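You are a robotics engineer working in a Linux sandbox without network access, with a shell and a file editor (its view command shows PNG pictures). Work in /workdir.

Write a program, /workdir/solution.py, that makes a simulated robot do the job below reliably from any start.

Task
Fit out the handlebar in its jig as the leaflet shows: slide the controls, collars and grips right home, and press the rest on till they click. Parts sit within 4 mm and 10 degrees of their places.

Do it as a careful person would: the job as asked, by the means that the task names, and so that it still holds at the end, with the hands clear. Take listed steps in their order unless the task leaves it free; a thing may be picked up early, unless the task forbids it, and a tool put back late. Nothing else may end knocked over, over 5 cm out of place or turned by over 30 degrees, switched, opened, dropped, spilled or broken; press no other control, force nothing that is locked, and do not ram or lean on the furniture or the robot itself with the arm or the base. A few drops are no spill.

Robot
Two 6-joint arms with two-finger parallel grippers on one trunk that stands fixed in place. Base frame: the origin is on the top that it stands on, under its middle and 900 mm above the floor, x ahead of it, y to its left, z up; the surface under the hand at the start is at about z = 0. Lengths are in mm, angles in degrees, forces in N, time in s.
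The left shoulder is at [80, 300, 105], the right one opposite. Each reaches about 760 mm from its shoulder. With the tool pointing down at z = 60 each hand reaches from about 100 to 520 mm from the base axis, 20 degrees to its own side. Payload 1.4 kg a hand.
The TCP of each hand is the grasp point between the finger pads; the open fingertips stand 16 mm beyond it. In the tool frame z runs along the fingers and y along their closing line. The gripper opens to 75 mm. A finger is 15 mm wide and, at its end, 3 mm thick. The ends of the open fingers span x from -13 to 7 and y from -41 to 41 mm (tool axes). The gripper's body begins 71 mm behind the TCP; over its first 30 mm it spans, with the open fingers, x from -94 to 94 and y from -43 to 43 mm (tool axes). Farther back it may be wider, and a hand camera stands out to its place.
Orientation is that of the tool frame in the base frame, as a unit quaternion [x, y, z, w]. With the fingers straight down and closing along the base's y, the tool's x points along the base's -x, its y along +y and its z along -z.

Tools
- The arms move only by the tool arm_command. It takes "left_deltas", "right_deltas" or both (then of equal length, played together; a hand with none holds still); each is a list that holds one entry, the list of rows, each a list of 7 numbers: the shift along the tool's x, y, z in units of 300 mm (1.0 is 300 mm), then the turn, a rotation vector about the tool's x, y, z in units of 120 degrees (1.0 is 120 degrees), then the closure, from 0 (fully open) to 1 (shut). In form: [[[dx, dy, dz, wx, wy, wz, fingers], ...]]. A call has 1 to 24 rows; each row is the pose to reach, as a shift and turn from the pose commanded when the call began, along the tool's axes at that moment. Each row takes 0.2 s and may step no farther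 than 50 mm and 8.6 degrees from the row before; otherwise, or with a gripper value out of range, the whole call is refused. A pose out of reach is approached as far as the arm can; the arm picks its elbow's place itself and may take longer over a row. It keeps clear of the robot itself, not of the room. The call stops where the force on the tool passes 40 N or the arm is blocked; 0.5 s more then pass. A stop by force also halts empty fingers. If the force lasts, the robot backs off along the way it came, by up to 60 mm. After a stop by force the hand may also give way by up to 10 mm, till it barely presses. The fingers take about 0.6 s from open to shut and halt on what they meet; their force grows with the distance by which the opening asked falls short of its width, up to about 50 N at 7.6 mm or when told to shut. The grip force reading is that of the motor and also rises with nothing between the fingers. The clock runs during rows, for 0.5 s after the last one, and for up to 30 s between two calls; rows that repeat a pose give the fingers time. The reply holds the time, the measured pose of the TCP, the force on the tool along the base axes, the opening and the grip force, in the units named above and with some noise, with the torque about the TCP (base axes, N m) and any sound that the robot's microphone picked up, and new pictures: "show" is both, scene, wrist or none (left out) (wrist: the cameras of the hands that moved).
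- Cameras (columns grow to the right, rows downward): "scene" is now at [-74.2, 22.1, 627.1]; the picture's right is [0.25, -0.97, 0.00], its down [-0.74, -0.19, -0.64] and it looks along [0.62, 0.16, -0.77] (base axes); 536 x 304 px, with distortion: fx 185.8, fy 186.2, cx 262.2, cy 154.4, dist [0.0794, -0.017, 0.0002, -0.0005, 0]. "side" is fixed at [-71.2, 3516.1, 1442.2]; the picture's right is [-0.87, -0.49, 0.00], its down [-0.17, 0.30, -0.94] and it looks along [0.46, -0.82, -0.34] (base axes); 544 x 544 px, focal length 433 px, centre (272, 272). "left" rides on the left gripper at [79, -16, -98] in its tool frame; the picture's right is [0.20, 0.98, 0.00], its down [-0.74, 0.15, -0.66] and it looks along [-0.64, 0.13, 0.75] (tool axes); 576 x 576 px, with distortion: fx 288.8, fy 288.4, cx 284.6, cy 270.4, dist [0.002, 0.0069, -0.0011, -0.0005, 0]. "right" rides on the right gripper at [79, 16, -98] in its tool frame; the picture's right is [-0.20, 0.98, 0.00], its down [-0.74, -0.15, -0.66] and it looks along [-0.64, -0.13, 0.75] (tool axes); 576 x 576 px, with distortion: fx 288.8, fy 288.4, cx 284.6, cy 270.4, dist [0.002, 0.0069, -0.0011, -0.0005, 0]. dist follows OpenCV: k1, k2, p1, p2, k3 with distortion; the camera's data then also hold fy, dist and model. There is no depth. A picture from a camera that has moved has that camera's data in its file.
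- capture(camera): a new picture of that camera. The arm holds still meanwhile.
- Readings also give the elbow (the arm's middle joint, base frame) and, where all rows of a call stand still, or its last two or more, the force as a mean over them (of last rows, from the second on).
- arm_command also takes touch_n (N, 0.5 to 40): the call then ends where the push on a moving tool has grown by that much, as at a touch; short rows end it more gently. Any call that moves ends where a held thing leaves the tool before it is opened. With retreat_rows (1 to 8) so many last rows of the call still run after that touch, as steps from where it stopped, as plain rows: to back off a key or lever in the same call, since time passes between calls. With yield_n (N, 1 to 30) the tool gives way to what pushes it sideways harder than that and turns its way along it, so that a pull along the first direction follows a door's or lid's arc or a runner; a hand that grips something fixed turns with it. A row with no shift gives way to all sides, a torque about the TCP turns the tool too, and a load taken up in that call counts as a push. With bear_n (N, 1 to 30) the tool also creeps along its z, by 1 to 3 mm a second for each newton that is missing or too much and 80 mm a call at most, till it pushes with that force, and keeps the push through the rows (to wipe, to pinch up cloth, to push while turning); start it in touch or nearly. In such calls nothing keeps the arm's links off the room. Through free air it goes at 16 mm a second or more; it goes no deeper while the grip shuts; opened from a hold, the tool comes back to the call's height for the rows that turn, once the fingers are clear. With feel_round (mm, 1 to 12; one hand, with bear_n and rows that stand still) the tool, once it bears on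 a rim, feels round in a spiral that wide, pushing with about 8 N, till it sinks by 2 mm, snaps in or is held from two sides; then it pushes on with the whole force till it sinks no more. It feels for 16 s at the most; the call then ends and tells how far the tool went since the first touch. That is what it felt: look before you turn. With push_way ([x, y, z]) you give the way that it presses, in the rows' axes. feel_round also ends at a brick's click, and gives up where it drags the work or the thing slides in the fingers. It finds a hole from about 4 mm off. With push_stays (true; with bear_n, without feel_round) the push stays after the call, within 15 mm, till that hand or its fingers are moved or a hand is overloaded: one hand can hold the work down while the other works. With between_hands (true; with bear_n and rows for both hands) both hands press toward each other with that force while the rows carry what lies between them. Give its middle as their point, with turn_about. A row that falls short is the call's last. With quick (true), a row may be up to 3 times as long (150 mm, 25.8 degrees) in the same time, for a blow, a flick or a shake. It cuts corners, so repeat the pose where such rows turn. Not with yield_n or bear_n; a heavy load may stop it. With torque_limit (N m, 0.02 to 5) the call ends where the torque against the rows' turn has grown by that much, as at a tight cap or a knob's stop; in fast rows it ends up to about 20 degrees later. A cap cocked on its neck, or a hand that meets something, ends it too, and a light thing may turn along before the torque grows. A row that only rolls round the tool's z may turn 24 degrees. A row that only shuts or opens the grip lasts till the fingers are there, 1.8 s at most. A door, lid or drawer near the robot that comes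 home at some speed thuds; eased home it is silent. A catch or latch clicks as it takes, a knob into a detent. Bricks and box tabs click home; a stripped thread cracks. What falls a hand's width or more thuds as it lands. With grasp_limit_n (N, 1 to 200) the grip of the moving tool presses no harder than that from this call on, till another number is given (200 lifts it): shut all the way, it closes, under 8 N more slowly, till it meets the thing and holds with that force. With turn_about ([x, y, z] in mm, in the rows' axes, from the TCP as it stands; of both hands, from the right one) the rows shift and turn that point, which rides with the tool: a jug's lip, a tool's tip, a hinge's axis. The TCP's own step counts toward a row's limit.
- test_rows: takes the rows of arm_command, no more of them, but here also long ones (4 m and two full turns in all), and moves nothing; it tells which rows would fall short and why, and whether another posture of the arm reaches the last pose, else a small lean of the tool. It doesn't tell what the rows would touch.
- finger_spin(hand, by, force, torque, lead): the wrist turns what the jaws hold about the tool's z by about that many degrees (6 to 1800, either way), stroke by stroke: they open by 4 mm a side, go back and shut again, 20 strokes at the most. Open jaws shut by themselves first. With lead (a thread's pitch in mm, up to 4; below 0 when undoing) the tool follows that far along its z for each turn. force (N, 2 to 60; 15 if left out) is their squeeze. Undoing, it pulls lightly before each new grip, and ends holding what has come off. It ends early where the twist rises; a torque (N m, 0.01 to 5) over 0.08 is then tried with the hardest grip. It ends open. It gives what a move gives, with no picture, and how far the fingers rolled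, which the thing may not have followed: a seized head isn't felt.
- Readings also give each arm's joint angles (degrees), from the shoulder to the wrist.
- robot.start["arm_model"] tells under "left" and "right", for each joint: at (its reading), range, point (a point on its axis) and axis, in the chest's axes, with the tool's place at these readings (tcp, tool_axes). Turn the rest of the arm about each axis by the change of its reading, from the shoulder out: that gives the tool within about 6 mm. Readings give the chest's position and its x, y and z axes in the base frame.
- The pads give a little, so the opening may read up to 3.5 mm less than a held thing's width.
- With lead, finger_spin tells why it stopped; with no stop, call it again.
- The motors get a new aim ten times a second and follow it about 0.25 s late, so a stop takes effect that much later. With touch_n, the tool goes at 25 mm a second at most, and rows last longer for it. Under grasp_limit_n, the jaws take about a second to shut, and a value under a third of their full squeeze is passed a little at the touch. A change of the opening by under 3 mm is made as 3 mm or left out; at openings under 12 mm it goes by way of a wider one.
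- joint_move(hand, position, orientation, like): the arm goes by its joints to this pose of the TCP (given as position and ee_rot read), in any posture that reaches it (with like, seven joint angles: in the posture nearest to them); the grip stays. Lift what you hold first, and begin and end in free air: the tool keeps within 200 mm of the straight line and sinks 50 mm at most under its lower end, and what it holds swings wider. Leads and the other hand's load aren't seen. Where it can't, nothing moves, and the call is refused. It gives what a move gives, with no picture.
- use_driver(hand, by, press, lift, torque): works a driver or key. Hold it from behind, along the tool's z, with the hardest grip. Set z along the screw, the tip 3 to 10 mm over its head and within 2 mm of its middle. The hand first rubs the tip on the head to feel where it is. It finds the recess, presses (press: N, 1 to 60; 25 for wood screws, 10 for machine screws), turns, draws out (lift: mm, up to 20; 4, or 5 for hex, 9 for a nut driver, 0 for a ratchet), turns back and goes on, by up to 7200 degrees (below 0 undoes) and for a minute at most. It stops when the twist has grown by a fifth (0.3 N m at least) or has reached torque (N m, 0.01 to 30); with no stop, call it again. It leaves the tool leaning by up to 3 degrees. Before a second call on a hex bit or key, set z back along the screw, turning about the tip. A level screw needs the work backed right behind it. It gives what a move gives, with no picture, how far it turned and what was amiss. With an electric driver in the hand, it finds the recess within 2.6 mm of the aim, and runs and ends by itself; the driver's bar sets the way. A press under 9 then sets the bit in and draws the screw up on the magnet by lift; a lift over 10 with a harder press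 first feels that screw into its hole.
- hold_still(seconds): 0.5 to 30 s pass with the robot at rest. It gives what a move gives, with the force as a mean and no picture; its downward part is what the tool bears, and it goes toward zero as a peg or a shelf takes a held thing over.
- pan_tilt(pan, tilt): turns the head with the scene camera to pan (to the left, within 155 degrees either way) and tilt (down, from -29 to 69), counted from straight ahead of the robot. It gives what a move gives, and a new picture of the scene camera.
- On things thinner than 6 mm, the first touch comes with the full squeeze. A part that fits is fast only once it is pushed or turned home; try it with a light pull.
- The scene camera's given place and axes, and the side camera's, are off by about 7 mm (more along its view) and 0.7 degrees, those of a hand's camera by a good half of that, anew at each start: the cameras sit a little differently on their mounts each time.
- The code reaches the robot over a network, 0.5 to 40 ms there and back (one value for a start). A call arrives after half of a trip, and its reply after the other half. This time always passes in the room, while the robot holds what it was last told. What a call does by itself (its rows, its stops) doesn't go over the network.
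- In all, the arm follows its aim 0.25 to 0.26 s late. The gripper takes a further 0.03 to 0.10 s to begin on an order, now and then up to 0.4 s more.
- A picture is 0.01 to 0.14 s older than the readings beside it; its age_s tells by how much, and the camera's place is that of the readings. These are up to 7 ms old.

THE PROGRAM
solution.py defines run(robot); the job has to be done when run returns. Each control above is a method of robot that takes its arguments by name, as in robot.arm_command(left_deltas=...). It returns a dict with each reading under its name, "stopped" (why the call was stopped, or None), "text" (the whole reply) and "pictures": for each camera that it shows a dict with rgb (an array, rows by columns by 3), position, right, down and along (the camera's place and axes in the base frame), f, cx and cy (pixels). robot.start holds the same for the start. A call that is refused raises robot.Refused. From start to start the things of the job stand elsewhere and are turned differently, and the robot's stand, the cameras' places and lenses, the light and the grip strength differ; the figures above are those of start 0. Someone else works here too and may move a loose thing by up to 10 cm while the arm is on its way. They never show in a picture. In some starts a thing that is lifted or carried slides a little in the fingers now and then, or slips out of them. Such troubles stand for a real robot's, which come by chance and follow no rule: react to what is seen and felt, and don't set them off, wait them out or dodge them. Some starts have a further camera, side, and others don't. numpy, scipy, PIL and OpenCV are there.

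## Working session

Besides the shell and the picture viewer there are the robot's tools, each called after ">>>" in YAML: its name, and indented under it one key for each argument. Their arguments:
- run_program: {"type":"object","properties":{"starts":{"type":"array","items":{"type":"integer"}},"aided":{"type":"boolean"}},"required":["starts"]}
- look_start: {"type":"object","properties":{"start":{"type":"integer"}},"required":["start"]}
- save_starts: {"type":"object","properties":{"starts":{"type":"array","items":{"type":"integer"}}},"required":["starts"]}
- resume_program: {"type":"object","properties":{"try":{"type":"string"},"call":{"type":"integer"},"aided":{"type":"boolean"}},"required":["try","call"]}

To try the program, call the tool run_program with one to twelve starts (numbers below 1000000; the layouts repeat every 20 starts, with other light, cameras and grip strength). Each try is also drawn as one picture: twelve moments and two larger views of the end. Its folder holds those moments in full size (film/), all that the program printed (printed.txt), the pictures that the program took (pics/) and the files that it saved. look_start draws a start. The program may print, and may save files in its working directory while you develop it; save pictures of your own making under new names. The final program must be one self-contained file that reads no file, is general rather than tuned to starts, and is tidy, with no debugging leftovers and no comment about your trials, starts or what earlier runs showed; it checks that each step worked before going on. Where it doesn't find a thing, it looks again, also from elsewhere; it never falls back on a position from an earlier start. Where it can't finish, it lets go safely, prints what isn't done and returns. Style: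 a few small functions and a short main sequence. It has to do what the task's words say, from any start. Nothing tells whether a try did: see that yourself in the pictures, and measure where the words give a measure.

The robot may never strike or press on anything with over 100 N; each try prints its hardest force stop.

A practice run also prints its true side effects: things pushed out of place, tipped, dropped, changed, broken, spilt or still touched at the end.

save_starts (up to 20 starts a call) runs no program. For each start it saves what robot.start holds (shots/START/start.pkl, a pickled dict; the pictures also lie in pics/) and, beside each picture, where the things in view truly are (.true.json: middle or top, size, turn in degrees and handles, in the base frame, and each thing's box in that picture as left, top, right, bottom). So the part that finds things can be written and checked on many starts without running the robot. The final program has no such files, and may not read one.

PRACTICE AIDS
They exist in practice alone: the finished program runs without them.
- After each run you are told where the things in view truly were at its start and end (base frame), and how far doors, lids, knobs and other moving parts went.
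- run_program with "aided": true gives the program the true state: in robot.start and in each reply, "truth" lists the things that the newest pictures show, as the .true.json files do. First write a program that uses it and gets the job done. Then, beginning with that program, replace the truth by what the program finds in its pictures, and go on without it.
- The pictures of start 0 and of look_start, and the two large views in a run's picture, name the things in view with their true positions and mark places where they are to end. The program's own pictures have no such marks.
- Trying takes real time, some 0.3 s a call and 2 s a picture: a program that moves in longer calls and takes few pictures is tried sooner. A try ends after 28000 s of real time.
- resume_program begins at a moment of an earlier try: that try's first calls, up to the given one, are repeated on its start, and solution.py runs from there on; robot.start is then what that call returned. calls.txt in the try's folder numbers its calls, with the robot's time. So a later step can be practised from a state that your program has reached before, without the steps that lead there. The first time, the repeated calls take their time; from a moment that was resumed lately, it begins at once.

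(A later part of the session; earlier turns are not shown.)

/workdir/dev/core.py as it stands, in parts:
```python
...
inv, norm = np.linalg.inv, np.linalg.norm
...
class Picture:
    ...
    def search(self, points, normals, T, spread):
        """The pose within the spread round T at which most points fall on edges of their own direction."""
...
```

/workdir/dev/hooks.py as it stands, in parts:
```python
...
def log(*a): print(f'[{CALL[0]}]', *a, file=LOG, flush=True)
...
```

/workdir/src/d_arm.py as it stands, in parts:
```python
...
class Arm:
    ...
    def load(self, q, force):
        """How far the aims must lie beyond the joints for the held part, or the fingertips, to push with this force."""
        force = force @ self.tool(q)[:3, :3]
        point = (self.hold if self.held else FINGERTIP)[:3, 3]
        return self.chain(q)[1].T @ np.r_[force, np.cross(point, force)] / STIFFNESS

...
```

```bash
cd /workdir; cat dev/hooks.py dev/e5.py dev/sim.py dev/lg.sh dev/jq.py dev/rp.py mk.sh; ls runs; ls runs/012*20* | head
```

```text
# ================= dev hooks
import pickle, time, traceback
np.set_printoptions(precision=1, suppress=True, linewidth=220)
LOG = open('log.txt', 'w'); REC = []; FITS = []; CALL = [0]; LAST = {'r': {}}; ARMS = {}; TRUTH = {}
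def log(*a): print(f'[{CALL[0]}]', *a, file=LOG, flush=True)
SHAPES = {id(v): k for k, v in list(globals().items()) if isinstance(v, Shape)}; SHAPES.update({id(v): k for k, v in FINGERS.items()})
class Spy:
    def __init__(s, robot): s.robot, s.start, s.Refused = robot, robot.start, robot.Refused
    def __getattr__(s, name):
        def call(**kw):
            CALL[0] += 1
            t = time.time(); r = getattr(s.robot, name)(**kw); LAST['r'] = r; r['wall'] = (t, time.time())
            r['aims'] = {k: (a.aim.copy(), a.sag.copy()) for k, a in ARMS.items()}
            REC.append((name, kw, {k: ({c: {a: b for a, b in p.items() if a != 'rgb'} for c, p in v.items()} if k == 'pictures' else v) for k, v in r.items()}))
            extra = [l for l in r['text'].split('\n') if l.strip() and not l.startswith(('time', 'left_', 'right_', 'chest', 'head pan', 'left joints', 'right joints', 'stops so far'))]
            if extra: log('TEXT', ' | '.join(extra)[:330], 'F', r['left_force'], r['right_force'])
            if CALL[0] % 100 == 0: dump()
            return r
        return call
_init = Arm.__init__
def init(s, robot, side): _init(s, robot, side); ARMS[side] = s
Arm.__init__ = init
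_fit = Picture.fit
def fit_(s, group, guess, spread, others):
    out = _fit(s, group, guess, spread, others); nm = lambda g: [(SHAPES.get(id(a), 'GRIP'), T) for a, T in g]
    if not LAST.get('finding'): FITS.append(dict(call=CALL[0], group=nm(group), guess=guess, spread=spread, others=nm(others), out=out))
    return out
Picture.fit = fit_
def v6(T):
    v = between(np.eye(4), T); return np.r_[v[:3], np.degrees(v[3:])]
def truth(part):
    key = part.name.split()[-1]
    c = [t for t in LAST['r'].get('truth') or [] if key in t['name'] and (key not in ('grip', 'display') or t['name'].split()[-1] == key)]
    c.sort(key=lambda t: norm(np.array(t['centre']) - [250, 70, 94] - part.pose[:3, 3]))
    if not c: return ''
    sk = carry(part.pose, part.shape.skin); mid = (sk.min(0) + sk.max(0)) / 2
    return f"true-est {np.array(c[0]['centre']) - [250, 70, 94] - mid} yaw {c[0]['yaw']} tilt {c[0]['tilt']}"
def tell(arm, part, tag):
    qs = ' '.join(('j' if f['group'][0][0] == 'JIG' else '') + '%d' % (100 * f['out'][2]) for f in FITS[-5:] if f['call'] == CALL[0])
    rel = np.r_[part.pose[:3, 3] - part.home[:3, 3], v6(pose(R=part.pose[:3, :3] @ part.home[:3, :3].T))[3:]]
    log(f"{tag} {part.name} q {qs} rel", rel, 'tcp', carry(inv(part.pose), arm.tool()[:3, 3]), 'f', arm.force, 'op', arm.opening, truth(part))
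def wrap(name, after=None, before=None):
    f = globals()[name]
    def g(*a, **k):
        if before: before(*a, **k)
        try: out = f(*a, **k)
        except Setback as e: log('SETBACK in', name, e); raise
        if after: after(out, *a, **k)
        return out
    globals()[name] = g
wrap('see_held', lambda out, arm, *a: tell(arm, arm.held, 'held'))
wrap('see_part', lambda out, arm, part, *a: tell(arm, part, 'seen' if out else 'UNSEEN'))
def found(out, part, *a):
    LAST['finding'] = False
    if not out: return log('MISSING', part.name)
    e = min((part.pose[:2, 3] - np.subtract(v, (250, 70)) for k, v in KNOWN.items() if k == part.name or 'signal' in k and 'signal' in part.name), key=norm)
    log('found', part.name, e, round((heading(part.pose) - heading(part.home) + 180) % 360 - 180))
wrap('find', found, lambda *a: LAST.update(finding=True))
wrap('plan_hold', lambda out, arm, part, parts: log('PLAN', part.name, arm.side, 't', LAST['r'].get('time'), 'lean', round(np.degrees(np.arccos(-out[0][2, 2]))), 'yaw', [round(np.degrees(np.arctan2(-T[0, 1], T[1, 1]))) for T in (part.pose @ out[0], out[2] @ out[0])], out[1]))
for _n in ('pick', 'thread', 'slide', 'press', 'let_go', 'insert', 'recover', 'survey', 'park'):
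    if _n in globals(): wrap(_n, None, None if _n == 'park' else lambda *a, _n=_n: log('>>', _n))
def dump():
    pickle.dump(dict(rec=REC, fits=FITS), open('rec.pkl', 'wb'))
KNOWN = {'light switch': (386, 102), 'bell': (378, 212), 'throttle': (320, -200), 'brake lever': (290, 292), 'right collar': (240, -204), 'left collar': (240, 308), 'right grip': (382, -254),
         'left grip': (382, 358), 'right end cap': (240, -252), 'left end cap': (240, 356), 'display': (378, 158), 'cover': (308, -276), 'key': (360, -174), 'lamp': (379, 267), 'right signal': (336, -142), 'left signal': (388, -142)}
main = globals().get('run')
def run(robot):
    t0 = time.process_time()
    try: experiment(Spy(robot))
    except Exception: log(traceback.format_exc()); print(traceback.format_exc()[-600:])
    log('END cpu', time.process_time() - t0, 'time', LAST['r'].get('time')); dump()
def which(robot): return int(round(robot.start['left_position'][2] * 10 + robot.start['right_position'][2] * 10))
def slant(part, corner):
    foot = part.shape.skin[part.shape.skin[:, 2] < part.nose[2] + 0.1]
    half, round_ = abs(foot[:, :2]).max(0), part.shape in (KEY, SIGNAL)
    slope = np.minimum(1.5 / half, 0.12) * corner
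    nose = carry(part.home, part.nose)
    return pose(nose) @ twist((0, 0, 0, -slope[1], slope[0], 0)) @ pose(-nose) @ part.home, np.r_[corner, 0] * (0.75 if round_ else 1) * (-1 if part.shape is COVER else 1)
def by_tilt(arm, part, parts, k):
    plans = [slant(part, np.array(c)) for c in ((1, 1), (1, -1), (-1, 1), (-1, -1))]
    tree = obstacles(parts, part)
    plans.sort(key=lambda p: -min(arm.leeway(shifted(p[0], UP * 11) @ inv(arm.hold)) - 2, clearances(arm, [shifted(p[0], UP * 18) @ inv(arm.hold)], arm.opening, tree)[0]))
    T, d = plans[k % 2]; log('corner', d)
    align(arm, shifted(T, UP * (RIM + 6) - 2 * d), parts)
    play(pushing(arm, shifted(T, UP * (RIM - 1) - 2 * d), -UP * 1, pace=3), wait=1)
    play(pushing(arm, shifted(T, UP * (RIM - 1) + 1.5 * d), -UP * 2 + 1.5 * d, shake=1.5, pace=3), wait=1)
    look(arm, parts)
    play(pushing(arm, shifted(part.before_home(1.5), d), -UP * 4 + d, shake=1.6, pace=2), wait=2)
    look(arm, parts)
def by_eye(arm, part, parts, k):
    align(arm, part.before_home(RIM + 4), parts)
    play(pushing(arm, part.before_home(RIM - 1), -UP * 0, pace=3), wait=1)
    play(pushing(arm, part.before_home(1.5), -UP * 1.5, shake=2.2, pace=3), wait=2)
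    look(arm, parts)
def by_feel(arm, part, parts, k):
    align(arm, part.before_home(RIM + 4), parts)
    play(pushing(arm, part.before_home(RIM - 1), -UP * 0, pace=3), wait=1)
    r = arm.robot.arm_command(**{arm.side + '_deltas': [arm.rows([arm.aim] * 2)]}, bear_n=8, feel_round=4, push_way=[float(x) for x in -UP @ arm.tool()[:3, :3]])
    LAST['snap'] = 'snap' in str(r.get('heard'))
    if 'left_force' in r and r is not robot_start(arm) and 'VERB' not in globals(): arm.note(r)
    arm.aim, arm.lag = arm.q, np.zeros(6)
    look(arm, parts)
def robot_start(arm): return arm.robot.start
def experiment(robot):
    arms, parts = [Arm(robot, side) for side in ("right", "left")], leaflet()
    survey(arms, parts); n = which(robot)
    for i, part in enumerate(parts):
        if part.on_bar and 'VERB' not in globals(): continue
        arm = arms[int(part.way[1] < 0 if part.on_bar else carry(inv(arms[0].base), part.pose[:3, 3])[1] > 0)]
        for other in arms:
            if other is not arm and not other.held: park(other, parts)
        try:
            pick(arm, part, parts)
            travel(arm, part.before_home(part.entry + 16) @ inv(arm.hold), parts); look(arm, parts)
            if part.on_bar:
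                thread(arm, part, parts)
                press([arm]) if part.clicks else slide(arm, part, parts)
            else:
                LAST['snap'] = False
                for k in range(6):
                    way = (by_tilt, by_eye, by_feel)[(n + i + k // 2) % 3]
                    way(arm, part, parts, k); log('WAY', part.name, way.__name__, k, part.engaged(), '%.1f' % part.shortfall())
                    if part.engaged(): break
                if not LAST['snap']: press([arm])
            ease([arm]); look(arm, parts); let_go(arm, parts)
        except Setback as e:
            log('SETBACK', e); print(part.name, e)
            try:
                play({arm: arm.course([arm.q], 6)}, wait=2); look(arm, parts)
                arm.grip(arm.width + 7); arm.held = None; arm.move(shifted(arm.tool(), UP * 40)); see_part(arm, part, part.pose, doubt(3, 4), parts)
            except Setback as e: log('SETBACK again', e); return
    for arm in arms: park(arm, parts)
# offline kinematic stand-in: perfect arm, no pictures; checks planning only.  usage: sim.py exp [start]
import pickle,time,sys,os
os.chdir('/tmp')
exec(open('/workdir/dev/core.py').read())
class R:
    start=pickle.load(open('/workdir/shots/%s/start.pkl'%(sys.argv[2] if len(sys.argv)>2 else 0),'rb')); Refused=Exception
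    def arm_command(**k): return dict(R.start,heard='snap',stopped=None)
_course=Arm.course; ROWS=[0]
def course(s,path,pace,force=np.zeros(3),shake=0):
    c=_course(s,path,pace,force,shake); s.next=np.array(path[-1]); P=[s.chain(a)[0] for a in [s.aim,*c]]; ROWS[0]+=len(c)+5
    st=np.array([between(A,B) for A,B in zip(P,P[1:])]); assert norm(st[:,:3],axis=1).max()<50 and norm(st[:,3:],axis=1).max()<0.15,st
    m=np.degrees(np.minimum(c-s.limits[:,0],s.limits[:,1]-c).min(0))
    if m.min()<0.1: print('   AT LIMIT',m,force)
    if norm(force)==30: print('   30N load deg',np.degrees(s.load(s.next,force)),'margin',m)
    if np.ndim(pace) and VERB: print('   travel',s.side,len(c),'rows top',max(s.tool(q)[2,3] for q in path).round(),'to',s.tool(s.next)[:3,3],round(s.leeway(s.tool(s.next))))
    s.f=norm(force); return c
Arm.course=course; VERB='-v' in sys.argv
def play(courses,wait=0,**o):
    for a,c in courses.items(): a.aim=c[-1]; a.q=getattr(a,'next',a.q); a.opening=a.asked or a.width-1.5
    return dict(stopped=None,heard='snap snap'*int(getattr(a,'f',0)>=30))
class View:
    def __init__(s,arm): ROWS[0]+=4
    def measure(s,shape,guess,*a): return guess,1
def see_jig(*a): pass
def find_jig(arm,view): arm.base=pose((-250,-70,TABLE)); arm.located=True
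def find(p,*a): p.pose=pose(np.r_[np.subtract(KNOWN[p.name],(250,70)),0],p.home[:3,:3])@p.lying; return True
exec(open('/workdir/dev/hooks.py').read()); exec(open(f'/workdir/dev/{sys.argv[1]}.py').read())
def log(*a):
    if a[0] in('PLAN','SETBACK in') or 'WAY' in str(a[0]): print('t%.0f'%(ROWS[0]*0.2),*a)
t0=time.time(); experiment(R); print('sim s',ROWS[0]*0.2,'cpu',time.time()-t0)
#!/bin/bash
# lg.sh run lo hi [step]
awk -v lo=$2 -v hi=$3 '{n=$1; gsub(/[][]/,"",n); if (n+0>=lo && n+0<=hi) print}' /workdir/runs/$1/log.txt | grep -v -E "survey|TEXT stops so far: [0-9]+$" | sed 's/light switch/switch/; s/brake lever/brake/; s/right /R/; s/left /L/; s/  */ /g; s/\[ /[/g; s/true-est/d/; s/\.0 tilt/ t/; s/yaw //' | cut -c1-${W:-190}
# jq.py run side lo hi : joint-space view of calls
import pickle,sys,numpy as np
np.set_printoptions(precision=2,suppress=True,linewidth=220,floatmode='fixed')
rec=pickle.load(open(f'/workdir/runs/{sys.argv[1]}/rec.pkl','rb'))['rec']; side=sys.argv[2]; J=[0,1,3,4,5,6]
for i in range(int(sys.argv[3]),int(sys.argv[4])+1):
    n,k,r=rec[i-1]
    if side+'_deltas' not in k: continue
    q=np.array(r[side+'_joint angles'])[J]; q0=np.array(rec[i-2][2][side+'_joint angles'])[J]
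    aim,sag=np.degrees(rec[i][2]['aims'][side]); aim0,sag0=np.degrees(r['aims'][side])
    f=lambda v:' '.join('%5.2f'%x for x in v)
    print(i,'%2d'%len(k[side+'_deltas'][0]),'P' if k.get('show') else ' ','dq',f(q-q0),'| aim-q',f(aim-q),'| sag',f(sag),'|',r[side+'_force'])
# helpers for recorded runs: Run(name).shot(call) / .picture(call) / .fits ; CLI: rp.py out scale cols [-f] run:call[:x0,y0,x1,y1] ...
import pickle,sys,os,glob
exec(open('/workdir/dev/core.py').read()); np.set_printoptions(precision=1,suppress=True,linewidth=220)
def v6(T):
    v = between(np.eye(4), T); return np.r_[v[:3], np.degrees(v[3:])]
def shapes(g): return [((FINGERS[n] if n in FINGERS else globals()[n]),T) for n,T in g if n is not None]
class Run:
    def __init__(s,name):
        s.dir=f'/workdir/runs/{name}'; d=pickle.load(open(s.dir+'/rec.pkl','rb')); s.rec,s.fits=d['rec'],d['fits']
        files=sorted((f for f in glob.glob(s.dir+'/pics/*.png') if not os.path.basename(f).startswith('000')),key=lambda f:(int(os.path.basename(f).split('_')[0]),f))
        calls=[(i+1,c) for i,(n,k,r) in enumerate(s.rec) for c in sorted(r.get('pictures') or {})]
        s.files=dict(zip(calls,files)); s.side={i:c for i,c in calls}
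        if len(calls)!=len(files): print('pics',len(files),'calls',len(calls))
    def shot(s,call,side=None):
        side=side or s.side[call]; return dict(s.rec[call-1][2]['pictures'][side],rgb=cv2.imread(s.files[call,side])[...,::-1].copy())
    def picture(s,call,side=None): return Picture(s.shot(call,side))
def overlay(P,items,sc,box=None):
    x0,y0,x1,y1=box or (0,0,*P.size); im=cv2.resize(P.rgb[y0:y1,x0:x1,::-1],None,fx=sc,fy=sc,interpolation=cv2.INTER_CUBIC)
    for group,T,others,col in items:
        pts,_=P.visible(group,T,others)
        for u,v in (P.project(carry(T,pts))-(x0,y0)+0.5)*sc: cv2.circle(im,(int(u),int(v)),0 if sc<1.5 else 1,col,-1)
    return im[::-1,::-1].copy()
def sheet(out,ims,cols):
    H=max(i.shape[0] for i in ims); W=max(i.shape[1] for i in ims); ims=[cv2.copyMakeBorder(i,0,H-i.shape[0],0,W-i.shape[1],0) for i in ims]
    while len(ims)%cols: ims.append(np.zeros_like(ims[0]))
    cv2.imwrite(out,np.vstack([np.hstack(ims[r:r+cols]) for r in range(0,len(ims),cols)]))
if __name__=='__main__':
    a=sys.argv[1:]; fit='-f' in a; a=[x for x in a if x!='-f']; runs={}; ims=[]; box=None
    for spec in a[3:]:
        p=spec.split(':')
        if p[0]: name=p[0]
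        R=runs.get(name) or runs.setdefault(name,Run(name)); call=int(p[1])
        if len(p)>2: box=tuple(map(int,p[2].split(',')))
        items=[(shapes(f['group']),f['out'][0],shapes(f['others']),(0,255,255) if f['group'][0][0]=='JIG' else (255,0,255)) for f in R.fits if f['call']==call and fit]
        im=overlay(R.picture(call),items,float(a[1]),box); cv2.putText(im,f'{name[-2:]}:{call}',(3,14),0,0.5,(0,255,255),1); ims.append(im)
    sheet(a[0],ims,int(a[2]))
#!/bin/bash
cd /workdir; cat src/[a-f]_*.py > dev/core.py
if [ -n "$1" ]; then cat dev/core.py dev/hooks.py dev/$1.py > solution.py; else cat src/*.py > solution.py; fi
python -m py_compile solution.py
002_start1
003_start0
004_start0
005_start0
005_start3
006_start0
007_start0
007_start2
007_start5
008_start0
008_start2
009_start0
009_start2
010_start0
010_start1
010_start2
010_start3
011_start10
011_start11
011_start12
011_start13
011_start14
011_start15
011_start16
011_start4
011_start6
011_start7
011_start8
011_start9
012_start20
012_start21
012_start22
012_start23
012_start24
012_start25
012_start26
012_start27
012_start28
012_start29
012_start30
012_start31
calls.txt
film
film.png
log.txt
pics
printed.txt
rec.pkl
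solution.py
```

View /workdir/runs/012_start22/film.png

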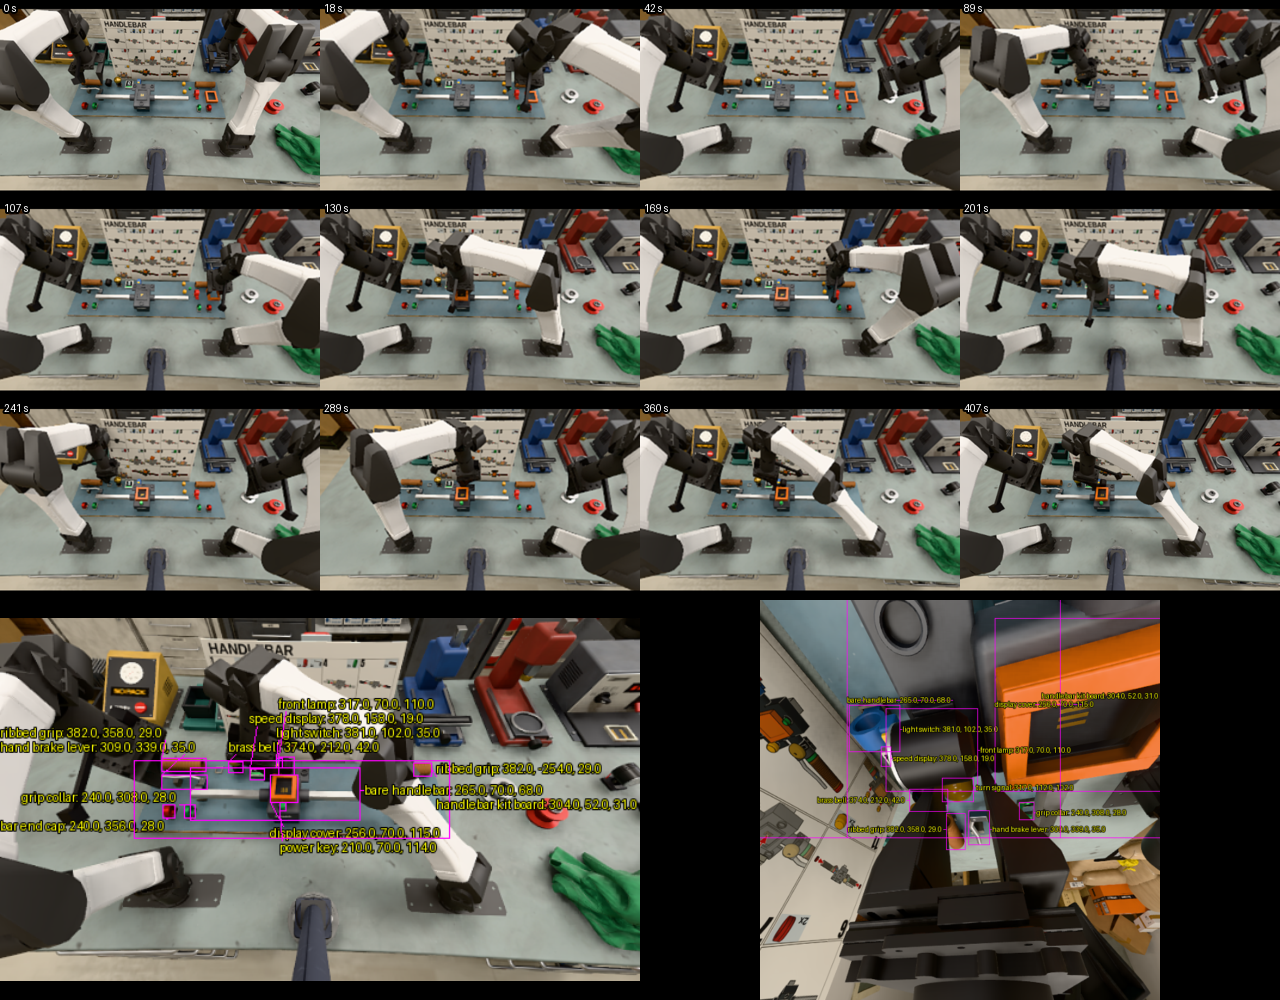

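```bash
cd /workdir; W=170 dev/lg.sh 012_start25 0 999 | grep -v "found " | awk '/PLAN lamp/,/PLAN R/' | head -60
```

```text
[129] PLAN lamp Lt 326.6 lean 10 [-91, -90] 32
[131] seen lamp q 80 rel [60.7 194.5 -78.8 -0.1 -0.4 1.4] tcp [-4.5 7.7 35.4] f [1. 0.8 1.6] op 43.9 d [1.3 2.4 1.9] -90 t 0
[133] UNSEEN lamp q 26 rel [60.7 194.5 -78.8 -0.1 -0.4 1.4] tcp [5.6 4.8 24.8] f [0.8 0.5 2.6] op 44.2 d [7.3 1.4 1.9] -91 t 24
[133] SETBACK in pick the lamp is not where it was
[133] SETBACK the lamp is not where it was
[138] UNSEEN lamp q 34 rel [60.7 194.5 -78.8 -0.1 -0.4 1.4] tcp [4.9 5.5 60.3] f [0.5 0.1 -1.7] op 39.1 d [8.3 1.4 1.9] -94 t 26
[139] >> pick
[139] PLAN Rsignal right t 345.4 lean 10 [30, 30] 19.4
```

```bash
cd /workdir; W=170 dev/lg.sh 012_start30 0 999 | grep -v "found " | awk '/PLAN lamp/,/PLAN R/' | head -12; echo; W=170 dev/lg.sh 012_start24 0 999 | grep -v "found " | awk '/PLAN display/,/PLAN key/' | head -60
```

```text
[123] PLAN lamp Lt 313.8 lean 10 [-90, -90] 32
[125] seen lamp q 49 rel [69.2 194.6 -78.1 -0. 0.2 10.1] tcp [-6.4 6.3 31.3] f [0.1 0.6 2.5] op 43.9 d [-4.3 1.9 1.2] -90 t 11
[127] UNSEEN lamp q 32 rel [69.2 194.6 -78.1 -0. 0.2 10.1] tcp [4.2 0.6 21.6] f [-2.5 0.1 0.8] op 43.9 d [4.7 -0.1 1.2] -90 t 45
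[127] SETBACK in pick the lamp is not where it was
[127] SETBACK the lamp is not where it was
[132] UNSEEN lamp q 30 rel [69.2 194.6 -78.1 -0. 0.2 10.1] tcp [4.6 2.6 47.5] f [-0.7 -0.6 -2.5] op 38.9 d [4.7 -2.1 1.2] -92 t 46
[133] >> pick
[133] PLAN Rsignal right t 332.5 lean 10 [0, 0] 19.4

[20] PLAN display Lt 42.5 lean 20 [0, 0] 39.8
[22] seen display q j49 j55 84 rel [118.4 90.8 -92.2 -0.1 -0.8 0.5] tcp [-11. 3.9 54.2] f [0.3 -0.3 1.4] op 52.1 d [3.7 -2.8 -1.6] -90 t 0
[24] seen display q j53 81 rel [117.6 90.7 -93. -0.1 -0.8 0.2] tcp [-4.3 1.1 36.3] f [1.5 0.7 1.8] op 52.1 d [4.5 -2.7 -0.9] -90 t 0
[26] seen display q j50 82 rel [118.6 90. -92.7 -0.2 -1.2 0.4] tcp [-4.6 1.3 32.4] f [3.9 1.7 10.8] op 52.1 d [3.5 -2. -1.2] -90 t 0
[28] seen display q j53 81 rel [118.5 90.1 -92.4 -0.1 -1.2 0.4] tcp [-4.2 0.8 32.4] f [7.1 0.7 19.4] op 52.1 d [3.6 -2.1 -1.4] -90 t 0
[30] SETBACK in pick the fingers missed the display
[30] SETBACK the fingers missed the display
[35] seen display q j60 88 rel [120.1 88.6 -90.7 -0.6 -1.7 -0.1] tcp [-7.1 -0.3 54.2] f [-0.1 0.2 -1.3] op 46.2 d [2.1 -0.7 -3.1] -90 t 0
[36] >> pick
[36] PLAN cover Rt 100.8 lean 20 [1, 0] 53.8
[38] seen cover q 92 rel [53.9 -352.5 -96.1 0.4 -0.1 1.3] tcp [-9.4 10.1 54.7] f [0.4 0.3 1.2] op 66.0 d [-1.9 6.6 2.9] -90 t 0
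[40] seen cover q 89 rel [54.1 -354.3 -95.8 0.5 -0.4 1.1] tcp [-3.9 2.5 37.4] f [-0.3 0.6 2.1] op 66.0 d [-2. 8.4 2.6] -90 t 0
[42] seen cover q 93 rel [53.6 -355.1 -95.3 0.5 -0.7 1.1] tcp [-3.9 0.6 22.4] f [0.1 0.5 1.1] op 66.0 d [-1.5 9.2 2.1] -90 t 0
[45] held cover q 93 93 rel [52.4 -355. -69.3 0. -0.3 1.1] tcp [-4.2 0. 22.7] f [0.5 -1.7 -2.8] op 53.3 d [-3.3 8. 1.1] -90 t 1
[47] held cover q j67 90 90 rel [1.4 3.6 29.7 0.9 -1.2 -0.5] tcp [-4.2 0. 22.7] f [0.6 2. 2.1] op 53.3 d [-0.2 1.6 0. ] -91 t 1
[49] held cover q j63 93 92 rel [-1.8 1.7 6.8 -0.2 0.4 0.3] tcp [-3.9 0.1 22.4] f [0.2 3.9 3.5] op 53.3 d [0.8 1.2 -1.1] -91 t 2
[51] held cover q j64 92 94 rel [-0.2 1. 5.6 -0.2 -0.1 0.4] tcp [-4. 0.1 22.5] f [-1.5 -2. -0.6] op 53.3 d [0.2 1. -0.8] -91 t 1
[53] held cover q j63 92 92 rel [0.3 0.4 6.6 -0.6 0.3 -0. ] tcp [-3.9 0. 22.4] f [0.5 1.8 1.5] op 53.3 d [0.6 0.6 -0.8] -91 t 2
[55] TEXT the Rtool went since the first touch: [0.0, -0.3, 0.5] F [0.2, -0.5, -0.9] [-1.0, -5.1, 10.6]
[56] held cover q j63 92 92 rel [0.4 0.7 7. 1.8 -1.4 0.2] tcp [-3.8 -0. 22.3] f [-0.5 -3.3 10.4] op 53.3 d [0.8 0.6 -1.3] -91 t 1
[56] WAY cover by_feel 0 False 7.0
[58] held cover q j63 93 92 rel [1. 1.7 5.6 0.1 0.1 -0.3] tcp [-3.8 -0. 22.2] f [-2.6 -7.2 7.3] op 53.3 d [-0.1 0.3 0.1] -91 t 1
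[60] held cover q j66 94 93 rel [0.8 1.5 5.8 -0.2 0. -0.9] tcp [-3.9 0. 22.3] f [-1.2 -5. 6.8] op 53.3 d [0.2 0.5 -0. ] -91 t 1
[62] held cover q j64 92 94 rel [0.9 1.6 5.7 0. -0.2 -0.8] tcp [-3.9 0. 22.3] f [-0.9 -4.5 6.3] op 53.3 d [0.1 1.4 0. ] -91 t 1
[64] held cover q j69 95 94 rel [1.3 2. 5.6 -0.2 0. -0.2] tcp [-4. 0. 22.3] f [-1.2 -2. 6.6] op 53.3 d [-0.3 1. 0.2] -90 t 1
[66] TEXT the Rtool went since the first touch: [-0.1, -0.1, 0.4] F [0.2, 0.1, 0.1] [-0.3, -3.1, 8.5]
[67] held cover q j68 91 92 rel [0.6 2.5 6.5 2.4 -0.1 2.6] tcp [-4. -0. 22.2] f [0.2 -3. 8.1] op 53.3 d [0.4 0.9 -0.7] -88 t 2
[67] WAY cover by_feel 1 False 6.5
[67] corner [-1 1 0]
[69] held cover q j63 90 90 rel [2. 3. 7. 2.8 2.2 0.7] tcp [-4. 0. 22.3] f [-2.8 -2.9 3.4] op 53.3 d [0.7 1.4 -0.3] -90 t 3
[71] held cover q j62 91 92 rel [2.1 3.3 7.2 3.2 2.1 0.4] tcp [-4. 0. 22.3] f [-0.9 0.9 4.5] op 53.3 d [0.6 0.1 -0.4] -91 t 3
[73] held cover q j62 91 91 rel [2.4 3.4 7.7 4. 2.5 -0. ] tcp [-4. 0. 22.3] f [-1.3 1.1 5.3] op 53.3 d [1.2 0.2 0.1] -91 t 4
[75] held cover q j63 91 92 rel [2.5 3.3 7.8 4. 2.6 -0.1] tcp [-4. 0. 22.3] f [-1.6 -0.3 2.2] op 53.3 d [1.1 0.3 0. ] -91 t 4
[79] held cover q j66 94 94 rel [2.4 3.4 7.7 4.1 2.1 -0.1] tcp [-3.9 0. 22.2] f [-0.3 -1.4 7.7] op 53.3 d [1.3 0.2 0.1] -91 t 4
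[82] held cover q j67 94 94 rel [1.9 3.2 5.7 0.7 0.2 0.1] tcp [-4. 0. 22.3] f [1.2 -0.9 10.1] op 53.3 d [0.1 0.9 0. ] -91 t 0
[82] WAY cover by_tilt 2 False 5.7
[82] corner [1 1 0]
[84] held cover q j61 91 91 rel [1.9 3.1 8.2 3.4 -2.6 0.4] tcp [-4. -0. 22.3] f [1.1 3.7 5.5] op 53.3 d [0.5 0.4 -0.4] -91 t 4
[86] held cover q j65 91 92 rel [2.3 2.7 8.5 3.7 -2.9 -0.2] tcp [-4.1 -0. 22.3] f [1.5 2.8 6. ] op 53.3 d [0.2 -0.2 -0.7] -91 t 4
[88] held cover q j66 93 92 rel [2.3 2.7 8.8 3.9 -3.1 -0.4] tcp [-4. -0. 22.3] f [0.1 -0.7 3.4] op 53.3 d [0.2 -0.1 0. ] -91 t 5
[90] held cover q j65 91 92 rel [1.8 2.7 8.8 3.8 -3.3 -0.4] tcp [-4. -0. 22.3] f [0.7 0. 4.4] op 53.3 d [-0.3 0.9 0. ] -91 t 5
[94] held cover q j64 94 92 rel [1.4 3.4 8.2 3.4 -2.7 0.9] tcp [-4. -0. 22.2] f [-0.6 -0.1 9.2] op 53.3 d [0. 1.1 -0.5] -90 t 4
[97] held cover q j66 92 92 rel [1.5 4.3 5.4 0.8 -0.1 0.3] tcp [-4.1 0. 22.3] f [-1. -3.9 9. ] op 53.3 d [-0.5 -0.2 0.3] -91 t 0
[97] WAY cover by_tilt 3 False 5.4
[99] held cover q j67 92 91 rel [1.4 4.3 5.5 0.5 -0.1 0.2] tcp [-4.1 0. 22.3] f [0.4 -4.3 1.9] op 53.3 d [-0.4 -0.2 0.3] -91 t 0
[101] held cover q j68 93 92 rel [1.2 3.9 5.4 0.2 0.1 -0.5] tcp [-4.1 0. 22.3] f [0.8 0.4 4.5] op 53.3 d [-0.2 0.1 0.3] -91 t 0
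[103] held cover q j69 92 92 rel [1.2 3.8 5.3 0.3 0. -0.5] tcp [-4.1 0. 22.3] f [-0.2 -0.2 3.7] op 53.3 d [-0.2 0.2 0.5] -91 t 0
[105] held cover q j69 92 92 rel [1.2 3.8 5.4 0.2 -0. -0.4] tcp [-4.2 0. 22.3] f [-0.3 1. 3.8] op 53.3 d [-0.1 0.2 0.4] -91 t 0
[108] held cover q j67 93 93 rel [0.7 3.3 5.8 0.7 -0.3 0.7] tcp [-4.2 -0. 22.3] f [-1.7 -2.7 4.9] op 53.3 d [-0.6 -0.2 -0. ] -90 t 1
[108] WAY cover by_eye 4 False 5.8
[110] held cover q j70 92 93 rel [1. 4.2 5.3 0.3 -0.1 0.3] tcp [-4.2 0. 22.3] f [-0.6 -4.1 2.2] op 53.3 d [-0. -0.2 0.5] -90 t 0
[112] held cover q j70 93 93 rel [0.9 4.1 5.5 0.2 -0. -0.1] tcp [-4.2 0. 22.2] f [0.2 1.3 5.8] op 53.3 d [0.1 -0.1 0.3] -90 t 0
[114] held cover q j71 92 92 rel [0.8 4. 5.4 0.1 -0. -0.2] tcp [-4.2 -0. 22.2] f [-0.1 1. 3.7] op 53.3 d [0.2 0. 0.3] -90 t 0
[116] held cover q j72 93 93 rel [0.8 4. 5.4 0.2 -0.1 -0. ] tcp [-4.2 0. 22.2] f [0.7 1.1 2.7] op 53.3 d [0.2 0.1 0.3] -90 t 0
[119] held cover q j68 93 92 rel [0.3 3.2 6. 1.1 -0.2 0.8] tcp [-4.1 -0. 22.2] f [0.2 -1.2 6.5] op 53.3 d [-0.3 -0.1 -0.2] -90 t 1
[119] WAY cover by_eye 5 False 6.0
[119] >> press
[125] TEXT stopped in row 5 (Rhand): the arm was blocked; the commanded pose is now the measured one F [-0.6, -0.1, -0.2] [0.9, 0.7, 5.5]
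[125] SETBACK in press the hand was stopped
[125] SETBACK the hand was stopped
```

```bash
cd /workdir; python dev/jq.py 012_start25 left 128 134; python dev/jq.py 012_start24 left 20 34
```

```text
130 16   dq 22.30 33.70 -5.20 -11.90 -0.50 -46.70 | aim-q -0.19 -0.76 -1.29  0.77 -1.32 -1.16 | sag -0.66 -1.43 -1.43  1.42 -0.75 -0.71 | [0.6, 0.2, 1.3]
131  2 P dq  0.00  0.00  0.00  0.00  0.00  0.00 | aim-q -0.19 -0.76 -1.29  0.77 -1.32 -1.16 | sag -0.66 -1.43 -1.43  1.42 -0.75 -0.71 | [1.0, 0.8, 1.6]
132  7   dq  0.80  0.10  2.30 -5.70  1.10  2.00 | aim-q  0.15 -0.53 -0.57  1.81 -0.18  1.09 | sag -0.33 -1.41 -1.43  1.43 -0.84  0.27 | [1.6, 2.0, 1.7]
133  2 P dq  0.00  0.00  0.10  0.00  0.00  0.00 | aim-q  0.15 -0.53 -0.67  1.81 -0.18  1.09 | sag -0.33 -1.41 -1.43  1.43 -0.84  0.27 | [0.8, 0.5, 2.6]
134  3   dq  0.00  0.10  0.20 -0.40  0.10  0.10 | aim-q -0.03 -0.65 -0.78  1.30 -0.28  0.82 | sag -0.33 -1.41 -1.43  1.43 -0.84  0.27 | [0.9, 0.2, 1.8]
20  6   dq -10.80 -3.50  3.50  0.90 -9.20 -26.60 | aim-q -0.64 -0.31  0.68  1.12 -1.18 -1.03 | sag -0.17 -0.06 -0.20  0.25 -0.26 -0.21 | [1.7, -0.1, 2.2]
21 16   dq 34.70 40.20 -6.70 -32.80 16.50 49.30 | aim-q  0.19  1.09  0.62 -0.82  0.98  0.52 | sag  0.13  0.09 -0.22  0.06  0.19  0.10 | [1.4, 0.4, 1.0]
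22  2 P dq  0.00  0.00  0.10  0.00  0.00  0.00 | aim-q  0.19  1.09  0.52 -0.82  0.98  0.52 | sag  0.13  0.09 -0.22  0.06  0.19  0.10 | [0.3, -0.3, 1.4]
23  7   dq  0.40  2.50  1.00 -3.50  0.90  0.40 | aim-q  0.65  0.92  0.82 -0.88  1.25  0.88 | sag  0.24  0.06 -0.12 -0.06  0.34  0.17 | [0.8, -0.2, 1.2]
24  2 P dq  0.00  0.00  0.00  0.00  0.00  0.00 | aim-q  0.65  0.92  0.82 -0.88  1.25  0.88 | sag  0.24  0.06 -0.12 -0.06  0.34  0.17 | [1.5, 0.7, 1.8]
25  6   dq  0.00  0.20  0.70 -0.90  0.00  0.00 | aim-q  0.79  1.53  2.36 -3.16  1.19  0.74 | sag  0.36  0.46  1.34 -1.43  0.39  0.17 | [2.9, 1.6, 8.9]
26  2 P dq  0.00  0.00  0.10  0.00  0.00 -0.10 | aim-q  0.79  1.53  2.26 -3.16  1.19  0.84 | sag  0.36  0.46  1.34 -1.43  0.39  0.17 | [3.9, 1.7, 10.8]
27  6   dq  0.00 -0.10  0.20 -0.40 -0.10 -0.20 | aim-q  0.90  2.03  3.62 -4.14  1.38  1.26 | sag  0.48  0.96  1.43 -1.43  0.51  0.44 | [7.3, 1.3, 17.6]
28  2 P dq  0.00  0.00  0.00 -0.10  0.00  0.00 | aim-q  0.90  2.03  3.62 -4.04  1.38  1.26 | sag  0.48  0.96  1.43 -1.43  0.51  0.44 | [7.1, 0.7, 19.4]
29  6   dq  0.00 -0.30  0.30 -0.40  0.00  0.00 | aim-q  1.00  2.84  3.44 -3.79  1.50  1.51 | sag  0.59  1.43  1.43 -1.43  0.63  0.69 | [7.0, 1.8, 19.7]
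30  3   dq  0.00 -0.20  0.20 -0.20 -0.10  0.00 | aim-q  1.00  3.04  3.24 -3.59  1.60  1.51 | sag  0.59  1.43  1.43 -1.43  0.63  0.69 | [7.7, 2.3, 19.9]
31  4   dq  0.00  0.00 -0.10  0.00  0.00  0.00 | aim-q  0.89  2.31  2.38 -2.13  1.38  1.34 | sag  0.59  1.43  1.43 -1.43  0.63  0.69 | [5.7, 3.0, 16.6]
32  2 P dq  0.00  0.00  0.00  0.00  0.00  0.00 | aim-q  0.89  2.31  2.38 -2.13  1.38  1.34 | sag  0.59  1.43  1.43 -1.43  0.63  0.69 | [5.2, 2.1, 15.2]
33  3   dq  0.00  0.00  0.00  0.00  0.00  0.00 | aim-q  0.89  2.31  2.38 -2.13  1.38  1.34 | sag  0.59  1.43  1.43 -1.43  0.63  0.69 | [4.8, 1.8, 14.1]
34 11   dq  0.60 -0.30 -4.90  7.30  0.70  1.00 | aim-q  0.30 -1.05 -1.53  0.91  0.69  0.36 | sag  0.17 -0.02 -0.51  0.04  0.11 -0.12 | [0.2, 0.1, -2.0]
```

```bash
cd /workdir; cat > dev/t25.py <<'EOF'
# friction band per start from free moves
import pickle,sys,numpy as np,glob
np.set_printoptions(precision=2,suppress=True,linewidth=220,floatmode='fixed')
J=[0,1,3,4,5,6]
def friction(q): return np.array([0.3, 0.72 + 0.72 * np.sin(np.radians(q[1])), 0.85, 0.7, 0.75, 0.65])
for d in sorted(glob.glob('/workdir/runs/012_*')):
  rec=pickle.load(open(d+'/rec.pkl','rb'))['rec']
  for side in ('left','right'):
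    rows=[]
    for i in range(2,len(rec)-1):
        n,k,r=rec[i-1]
        if side+'_deltas' not in k or k.get('show') or 'bear_n' in k or r['stopped']: continue
        R=np.array(k[side+'_deltas'][0])
        if len(R)<5 or np.abs(R[-1]-R[-4]).max()>1e-9: continue
        if np.linalg.norm(r[side+'_force'])>4.5: continue
        q=np.array(r[side+'_joint angles'])[J]; q0=np.array(rec[i-2][2][side+'_joint angles'])[J]
        aim,sag=np.degrees(rec[i][2]['aims'][side])
        shaken=len(R)>=17 and np.abs(R[-5]-R[-6]).max()<1e-9
        if shaken or np.abs(q-q0).max()>9: continue
        rows.append((q-q0,aim-q,friction(q)))
    dq,m,b=map(np.array,zip(*rows))
    out=[]
    for j in range(6):
        up,dn=dq[:,j]>0.45,dq[:,j]<-0.45
        if up.sum()<2 or dn.sum()<2: out.append('      --       '); continue
        u,v=np.median(m[up,j]/b[up,j]),np.median(m[dn,j]/b[dn,j])
        res=np.r_[m[up,j]-u*b[up,j],m[dn,j]-v*b[dn,j]]
        out.append('%4.2f %5.2f %4.2f'%((u-v)/2,(u+v)/2*b[:,j].mean(),1.48*np.median(abs(res))))
    print(d[-2:],side[0],len(dq),' | '.join(out))
EOF
python dev/t25.py
```

```text
20 l 4       --        |       --        | 1.13 -0.15 0.23 | 0.83 -0.11 0.17 |       --        |       --       
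20 r 18 1.55 -0.05 0.25 | 1.45 -0.46 0.46 | 1.20 -0.16 0.24 | 1.25 -0.17 0.71 |       --        | 1.76  0.27 0.35
21 l 2       --        |       --        |       --        |       --        |       --        |       --       
21 r 7       --        | 1.48 -0.39 0.30 | 1.21 -0.02 0.09 | 1.15 -0.76 0.96 |       --        |       --       
22 l 7       --        |       --        | 1.07 -0.01 0.49 | 1.02 -0.19 0.41 |       --        |       --       
22 r 16       --        | 1.29 -0.08 0.23 | 1.33 -0.60 0.19 | 1.30  0.06 0.20 |       --        | 1.29 -0.01 0.17
23 l 9       --        | 1.46 -0.33 0.10 | 1.18 -0.29 0.30 | 1.00 -0.14 0.28 |       --        |       --       
23 r 10       --        | 1.24 -1.12 0.29 | 1.00 -0.51 0.15 | 1.35 -0.29 0.13 | 0.91 -0.42 0.26 |       --       
24 l 2       --        |       --        |       --        |       --        |       --        |       --       
24 r 8       --        | 0.75 -0.95 0.77 | 1.50 -0.66 0.30 | 1.64  0.29 0.22 |       --        |       --       
25 l 6       --        | 1.39 -0.02 0.02 | 1.47 -0.78 0.66 | 1.63  0.31 0.65 |       --        | 0.99  0.22 0.27
25 r 19       --        | 1.35 -0.45 0.30 | 1.02 -0.38 0.37 | 1.06  0.12 0.35 | 1.10 -0.07 0.30 | 1.39 -0.11 0.25
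26 l 3       --        |       --        |       --        |       --        |       --        |       --       
26 r 3       --        |       --        |       --        |       --        |       --        |       --       
27 l 8       --        | 1.37 -0.07 0.02 | 1.28 -0.17 0.17 | 1.25 -0.02 0.17 |       --        | 0.85  0.04 0.24
27 r 12       --        | 1.59 -0.45 0.32 | 1.12  0.00 0.18 | 0.90 -0.21 0.28 | 0.86  0.03 0.20 |       --       
28 l 15       --        | 0.72 -1.06 0.52 | 1.44 -0.99 0.76 | 1.16  0.47 0.50 | 1.27 -0.01 0.68 | 1.08  0.26 0.27
28 r 12 1.44  0.15 0.08 | 1.40 -0.12 0.19 | 1.11 -0.32 0.15 | 0.93  0.07 0.11 | 0.88  0.10 0.18 | 0.78  0.09 0.15
29 l 10       --        |       --        | 1.31 -1.92 0.41 | 0.84  1.50 0.49 |       --        |       --       
29 r 20       --        | 1.55 -0.26 0.33 | 1.34 -0.50 0.55 | 1.30  0.02 0.32 | 1.08  0.09 0.37 | 1.39  0.04 0.05
30 l 6       --        |       --        | 2.10 -1.01 0.57 | 2.39  0.72 0.98 |       --        |       --       
30 r 14       --        | 1.28 -0.14 0.19 | 1.40 -0.25 0.23 | 1.03 -0.05 0.32 |       --        |       --       
31 l 4       --        |       --        | 1.13  0.14 0.46 | 1.45  1.06 0.78 |       --        |       --       
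31 r 4       --        |       --        |       --        |       --        |       --        |       --       
```

```bash
cd /workdir; cat > dev/t26.py <<'EOF'
# drift of the fingertip during by_eye's descent, from readings
import pickle,sys,numpy as np,glob,re
from scipy.spatial.transform import Rotation as Ro
np.set_printoptions(precision=1,suppress=True,linewidth=220,floatmode='fixed')
J=[0,1,3,4,5,6]
def tip(r,s): return np.array(r[s+'_position'])+Ro.from_quat(r[s+'_ee_rot']).apply([0,0,22])
for d in sorted(glob.glob('/workdir/runs/012_*')):
  rec=pickle.load(open(d+'/rec.pkl','rb'))['rec']; L=open(d+'/log.txt').read().split('\n')
  for l in L:
    m=re.match(r'\[(\d+)\] WAY (.*) by_eye (\d) (\w+) (.*)',l)
    if not m: continue
    c=int(m[1]); s='left' if 'left_deltas' in rec[c-1][1] else 'right'
    before=[x for x in L if x.startswith(f'[{c-3}] held')]; after=[x for x in L if x.startswith(f'[{c}] held')]
    if not before: continue
    g=lambda x:np.array(re.search(r'rel \[(.*?)\]',x[0])[1].split(),float)[:3]
    t=[tip(rec[c-k][2],s) for k in (4,3,2)]
    q=[np.array(rec[c-k][2][s+'_joint angles'])[J] for k in (4,3)]
    print(d[-2:],m[2][-7:].ljust(7),m[3],m[4][0],'at',g(before),'F%4.1f'%rec[c-4][2][s+'_force'][2],'desc',t[1]-t[0],'dq',q[1]-q[0],'shake',t[2]-t[1],'end',g(after))
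EOF
python dev/t26.py
```

```text
20 cover   0 F at [0.1 0.1 6.9] F-0.1 desc [-1.2  0.1 -1.1] dq [ 0.2 -0.6  1.2 -1.0  0.1  0.1] shake [ 0.4 -0.3 -0.7] end [-0.1  0.0  5.4]
20 cover   1 F at [ 0.8 -0.5  5.9] F-0.3 desc [-0.7  0.1 -0.5] dq [ 0.0 -0.4  0.7 -0.6 -0.2  0.0] shake [ 0.4  0.3 -0.6] end [ 0.4 -0.2  5.5]
20 key     4 F at [1.6 1.6 4.3] F 5.4 desc [-2.7  0.5 -0.3] dq [ 0.4 -0.5  0.8 -0.6  0.0  0.1] shake [ 1.5 -0.7 -0.6] end [1.5 1.6 3.6]
20 key     5 F at [0.7 1.7 3.8] F 3.1 desc [-0.1  0.1 -0.3] dq [ 0.0 -0.5  0.8 -0.7 -0.2  0.0] shake [-1.0 -0.3 -0.8] end [0.5 1.6 3.2]
20  signal 0 T at [0.3 0.2 8.8] F 0.0 desc [-0.5  0.3 -3.3] dq [ 0.1 -0.1  0.9 -0.9  0.1 -0.1] shake [-0.7 -2.3 -3.4] end [-0.9 -2.0  2.3]
21 key     2 F at [ 0.1 -0.3  8.5] F 0.7 desc [-0.0 -0.0 -3.6] dq [-0.1 -0.3  1.3 -1.5 -0.1 -0.6] shake [-0.4  0.6 -0.7] end [0.6 0.1 4.3]
21 key     3 F at [ 0.4  0.7 10.2] F 0.1 desc [-0.1 -1.3 -5.2] dq [ 0.0  0.0  1.2 -0.8 -0.1  0.0] shake [-0.3  0.3 -1.8] end [-0.4 -0.1  4.1]
22 cover   0 T at [ 0.2 -0.2  5.1] F-0.6 desc [ 0.1  0.0 -0.7] dq [ 0.0 -0.1  0.3 -0.3 -0.1  0.2] shake [-0.3 -0.2 -2.2] end [ 0.0 -0.5  2.0]
23 display 0 T at [ 0.1 -0.3  9.0] F-0.7 desc [ 0.2  1.2 -3.9] dq [-0.2 -0.2  1.2 -1.0 -0.1  0.0] shake [-0.3 -0.5 -3.1] end [-0.2  0.5  2.4]
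23 cover   4 F at [-0.5  0.5  5.6] F 1.8 desc [-0.1  0.4  0.4] dq [ 0.0 -0.1  0.1 -0.1  0.1  0.2] shake [-0.5 -0.0 -0.4] end [-0.5  0.5  5.9]
23 cover   5 F at [-0.5  0.4  5.9] F 0.1 desc [-0.6  0.4  0.8] dq [ 0.1 -0.4  0.6 -0.4  0.1  0.1] shake [ 1.3 -1.2 -1.0] end [-0.5  0.3  6.0]
23 lamp    0 T at [ 0.1 -0.1  7.3] F-0.2 desc [ 0.4  0.0 -3.0] dq [ 0.1  0.0  0.8 -0.7  0.0 -0.3] shake [ 0.7  0.2 -2.4] end [ 0.1 -0.6  2.1]
24 cover   4 F at [1.2 3.8 5.4] F 3.8 desc [-0.2 -0.7  0.6] dq [ 0.0 -0.8  1.2 -1.0  0.1 -0.2] shake [-1.2  0.7 -0.9] end [0.7 3.3 5.8]
24 cover   5 F at [0.8 4.0 5.4] F 2.7 desc [ 0.6 -0.5  0.6] dq [-0.1 -0.8  1.2 -0.9  0.1 -0.1] shake [-0.9  0.1 -0.6] end [0.3 3.2 6.0]
25 key     0 T at [-0.9  0.2  4.8] F-0.8 desc [ 0.7  0.0 -0.2] dq [-0.2 -0.4  0.6 -0.6 -0.2 -0.2] shake [ 0.7  0.7 -4.0] end [1.4 0.4 0.8]
25  signal 2 T at [1.6 2.1 9.6] F-0.1 desc [ 0.5 -0.2 -5.4] dq [-0.1  0.7  0.0  0.0 -0.1 -0.1] shake [ 0.1 -1.2 -3.4] end [3.1 1.1 0.7]
25  signal 0 F at [ 0.8  0.6 16.4] F 0.8 desc [ -1.7  -1.4 -13.8] dq [ 0.1  0.9  1.4 -0.4  0.2  0.1] shake [ 0.3 -0.6  0.6] end [-0.7 -1.1  3.7]
26 display 0 T at [ 0.1 -0.2 10.2] F-0.8 desc [ 0.3 -0.4 -5.4] dq [-0.2  0.0  1.2 -1.3 -0.1  0.2] shake [-0.7  0.0 -2.8] end [-0.3 -0.3  2.2]
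27  signal 0 F at [ 3.6  5.2 14.0] F 0.2 desc [ -4.0  -4.9 -10.8] dq [0.1 0.1 2.2 0.1 0.2 0.1] shake [ 0.5 -0.8  1.5] end [ 0.7 -0.6  5.5]
27  signal 1 F at [ 1.1  3.3 11.0] F 0.3 desc [-1.2 -1.1 -9.4] dq [ 0.2  0.5  1.3 -0.4  0.4  0.3] shake [ 0.4 -1.7  0.6] end [ 1.2 -0.3  3.2]
28 key     0 T at [-0.7 -0.0  7.3] F-0.5 desc [ 1.2 -1.3 -2.1] dq [-0.2 -0.3  1.1 -0.7  0.2  0.2] shake [-0.5 -0.2 -4.0] end [ 1.5 -0.6  0.9]
29 key     0 T at [ 0.4 -0.8  3.9] F 0.1 desc [-0.5  0.5  0.3] dq [ 0.1 -0.2  0.3 -0.3 -0.2  0.1] shake [ 1.7 -1.3 -3.5] end [ 1.0 -1.5  0.8]
30 key     0 T at [ 0.4 -0.6  9.1] F-1.0 desc [-0.9  1.2 -5.5] dq [ 0.1 -0.4  1.9 -1.7 -0.1  0.1] shake [ 1.4 -1.4 -2.1] end [ 0.1 -1.1  1.7]
31 display 0 T at [ 0.6 -0.6 11.0] F-0.9 desc [ 0.2  0.7 -6.2] dq [-0.2  0.1  1.4 -1.3 -0.1  0.1] shake [-0.7 -0.6 -3.3] end [-0.0  0.5  1.7]
```

```bash
cd /workdir; python - <<'EOF'
import pickle,glob,collections,re
C=collections.Counter(); S=collections.Counter()
for d in sorted(glob.glob('runs/01[02]_*')):
    try: rec=pickle.load(open(d+'/rec.pkl','rb'))['rec']
    except Exception as e: print(d,e); continue
    for n,k,r in rec:
        if r.get('heard'): C[repr(r['heard'])]+=1
        if r.get('stopped'): S[re.sub(r'\d+','#',r['stopped'])[:200]]+=1
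print(C); print(*S.items(),sep='\n'); print([k for k in r])
EOF
grep -h -i -B1 -A1 "pop" runs/012_*/log.txt | cut -c1-200 | head -20; grep -h "heard" runs/010_start1/log.txt | cut -c1-200
```

```text
Counter({"'snap'": 41, "'pop'": 5, "'thud'": 3})
('stopped in row # (right hand): the arm was blocked (hand on something outside); the commanded pose is now the measured one', 4)
('stopped in row # (left hand): the arm was blocked (hand on something outside); the commanded pose is now the measured one', 1)
('stopped in row # (right hand): the arm was blocked; the commanded pose is now the measured one', 7)
('stopped in row # (right hand): it sank and bears again, or is held from two sides; the commanded pose is now the measured one', 1)
('stopped in row # (left hand): the force on the tool passed its limit at # N (the readings are from after the stop); the commanded pose is now the measured one', 1)
('stopped in row # (left hand): it sank and bears again, or is held from two sides; the commanded pose is now the measured one', 2)
['stopped', 'text', 'time', 'left_position', 'left_ee_rot', 'left_force', 'left_moment', 'left_opening', 'left_gripper_force', 'left_joint angles', 'left_elbow', 'right_position', 'right_ee_rot', 'right_force', 'right_moment', 'right_opening', 'right_gripper_force', 'right_joint angles', 'right_elbow', "right joints allow a turn about the tool's z of", 'chest position', 'chest axes', 'head pan, tilt', 'truth', 'pictures', 'wall', 'aims']
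[485] TEXT heard: snap
[493] TEXT heard: snap
```

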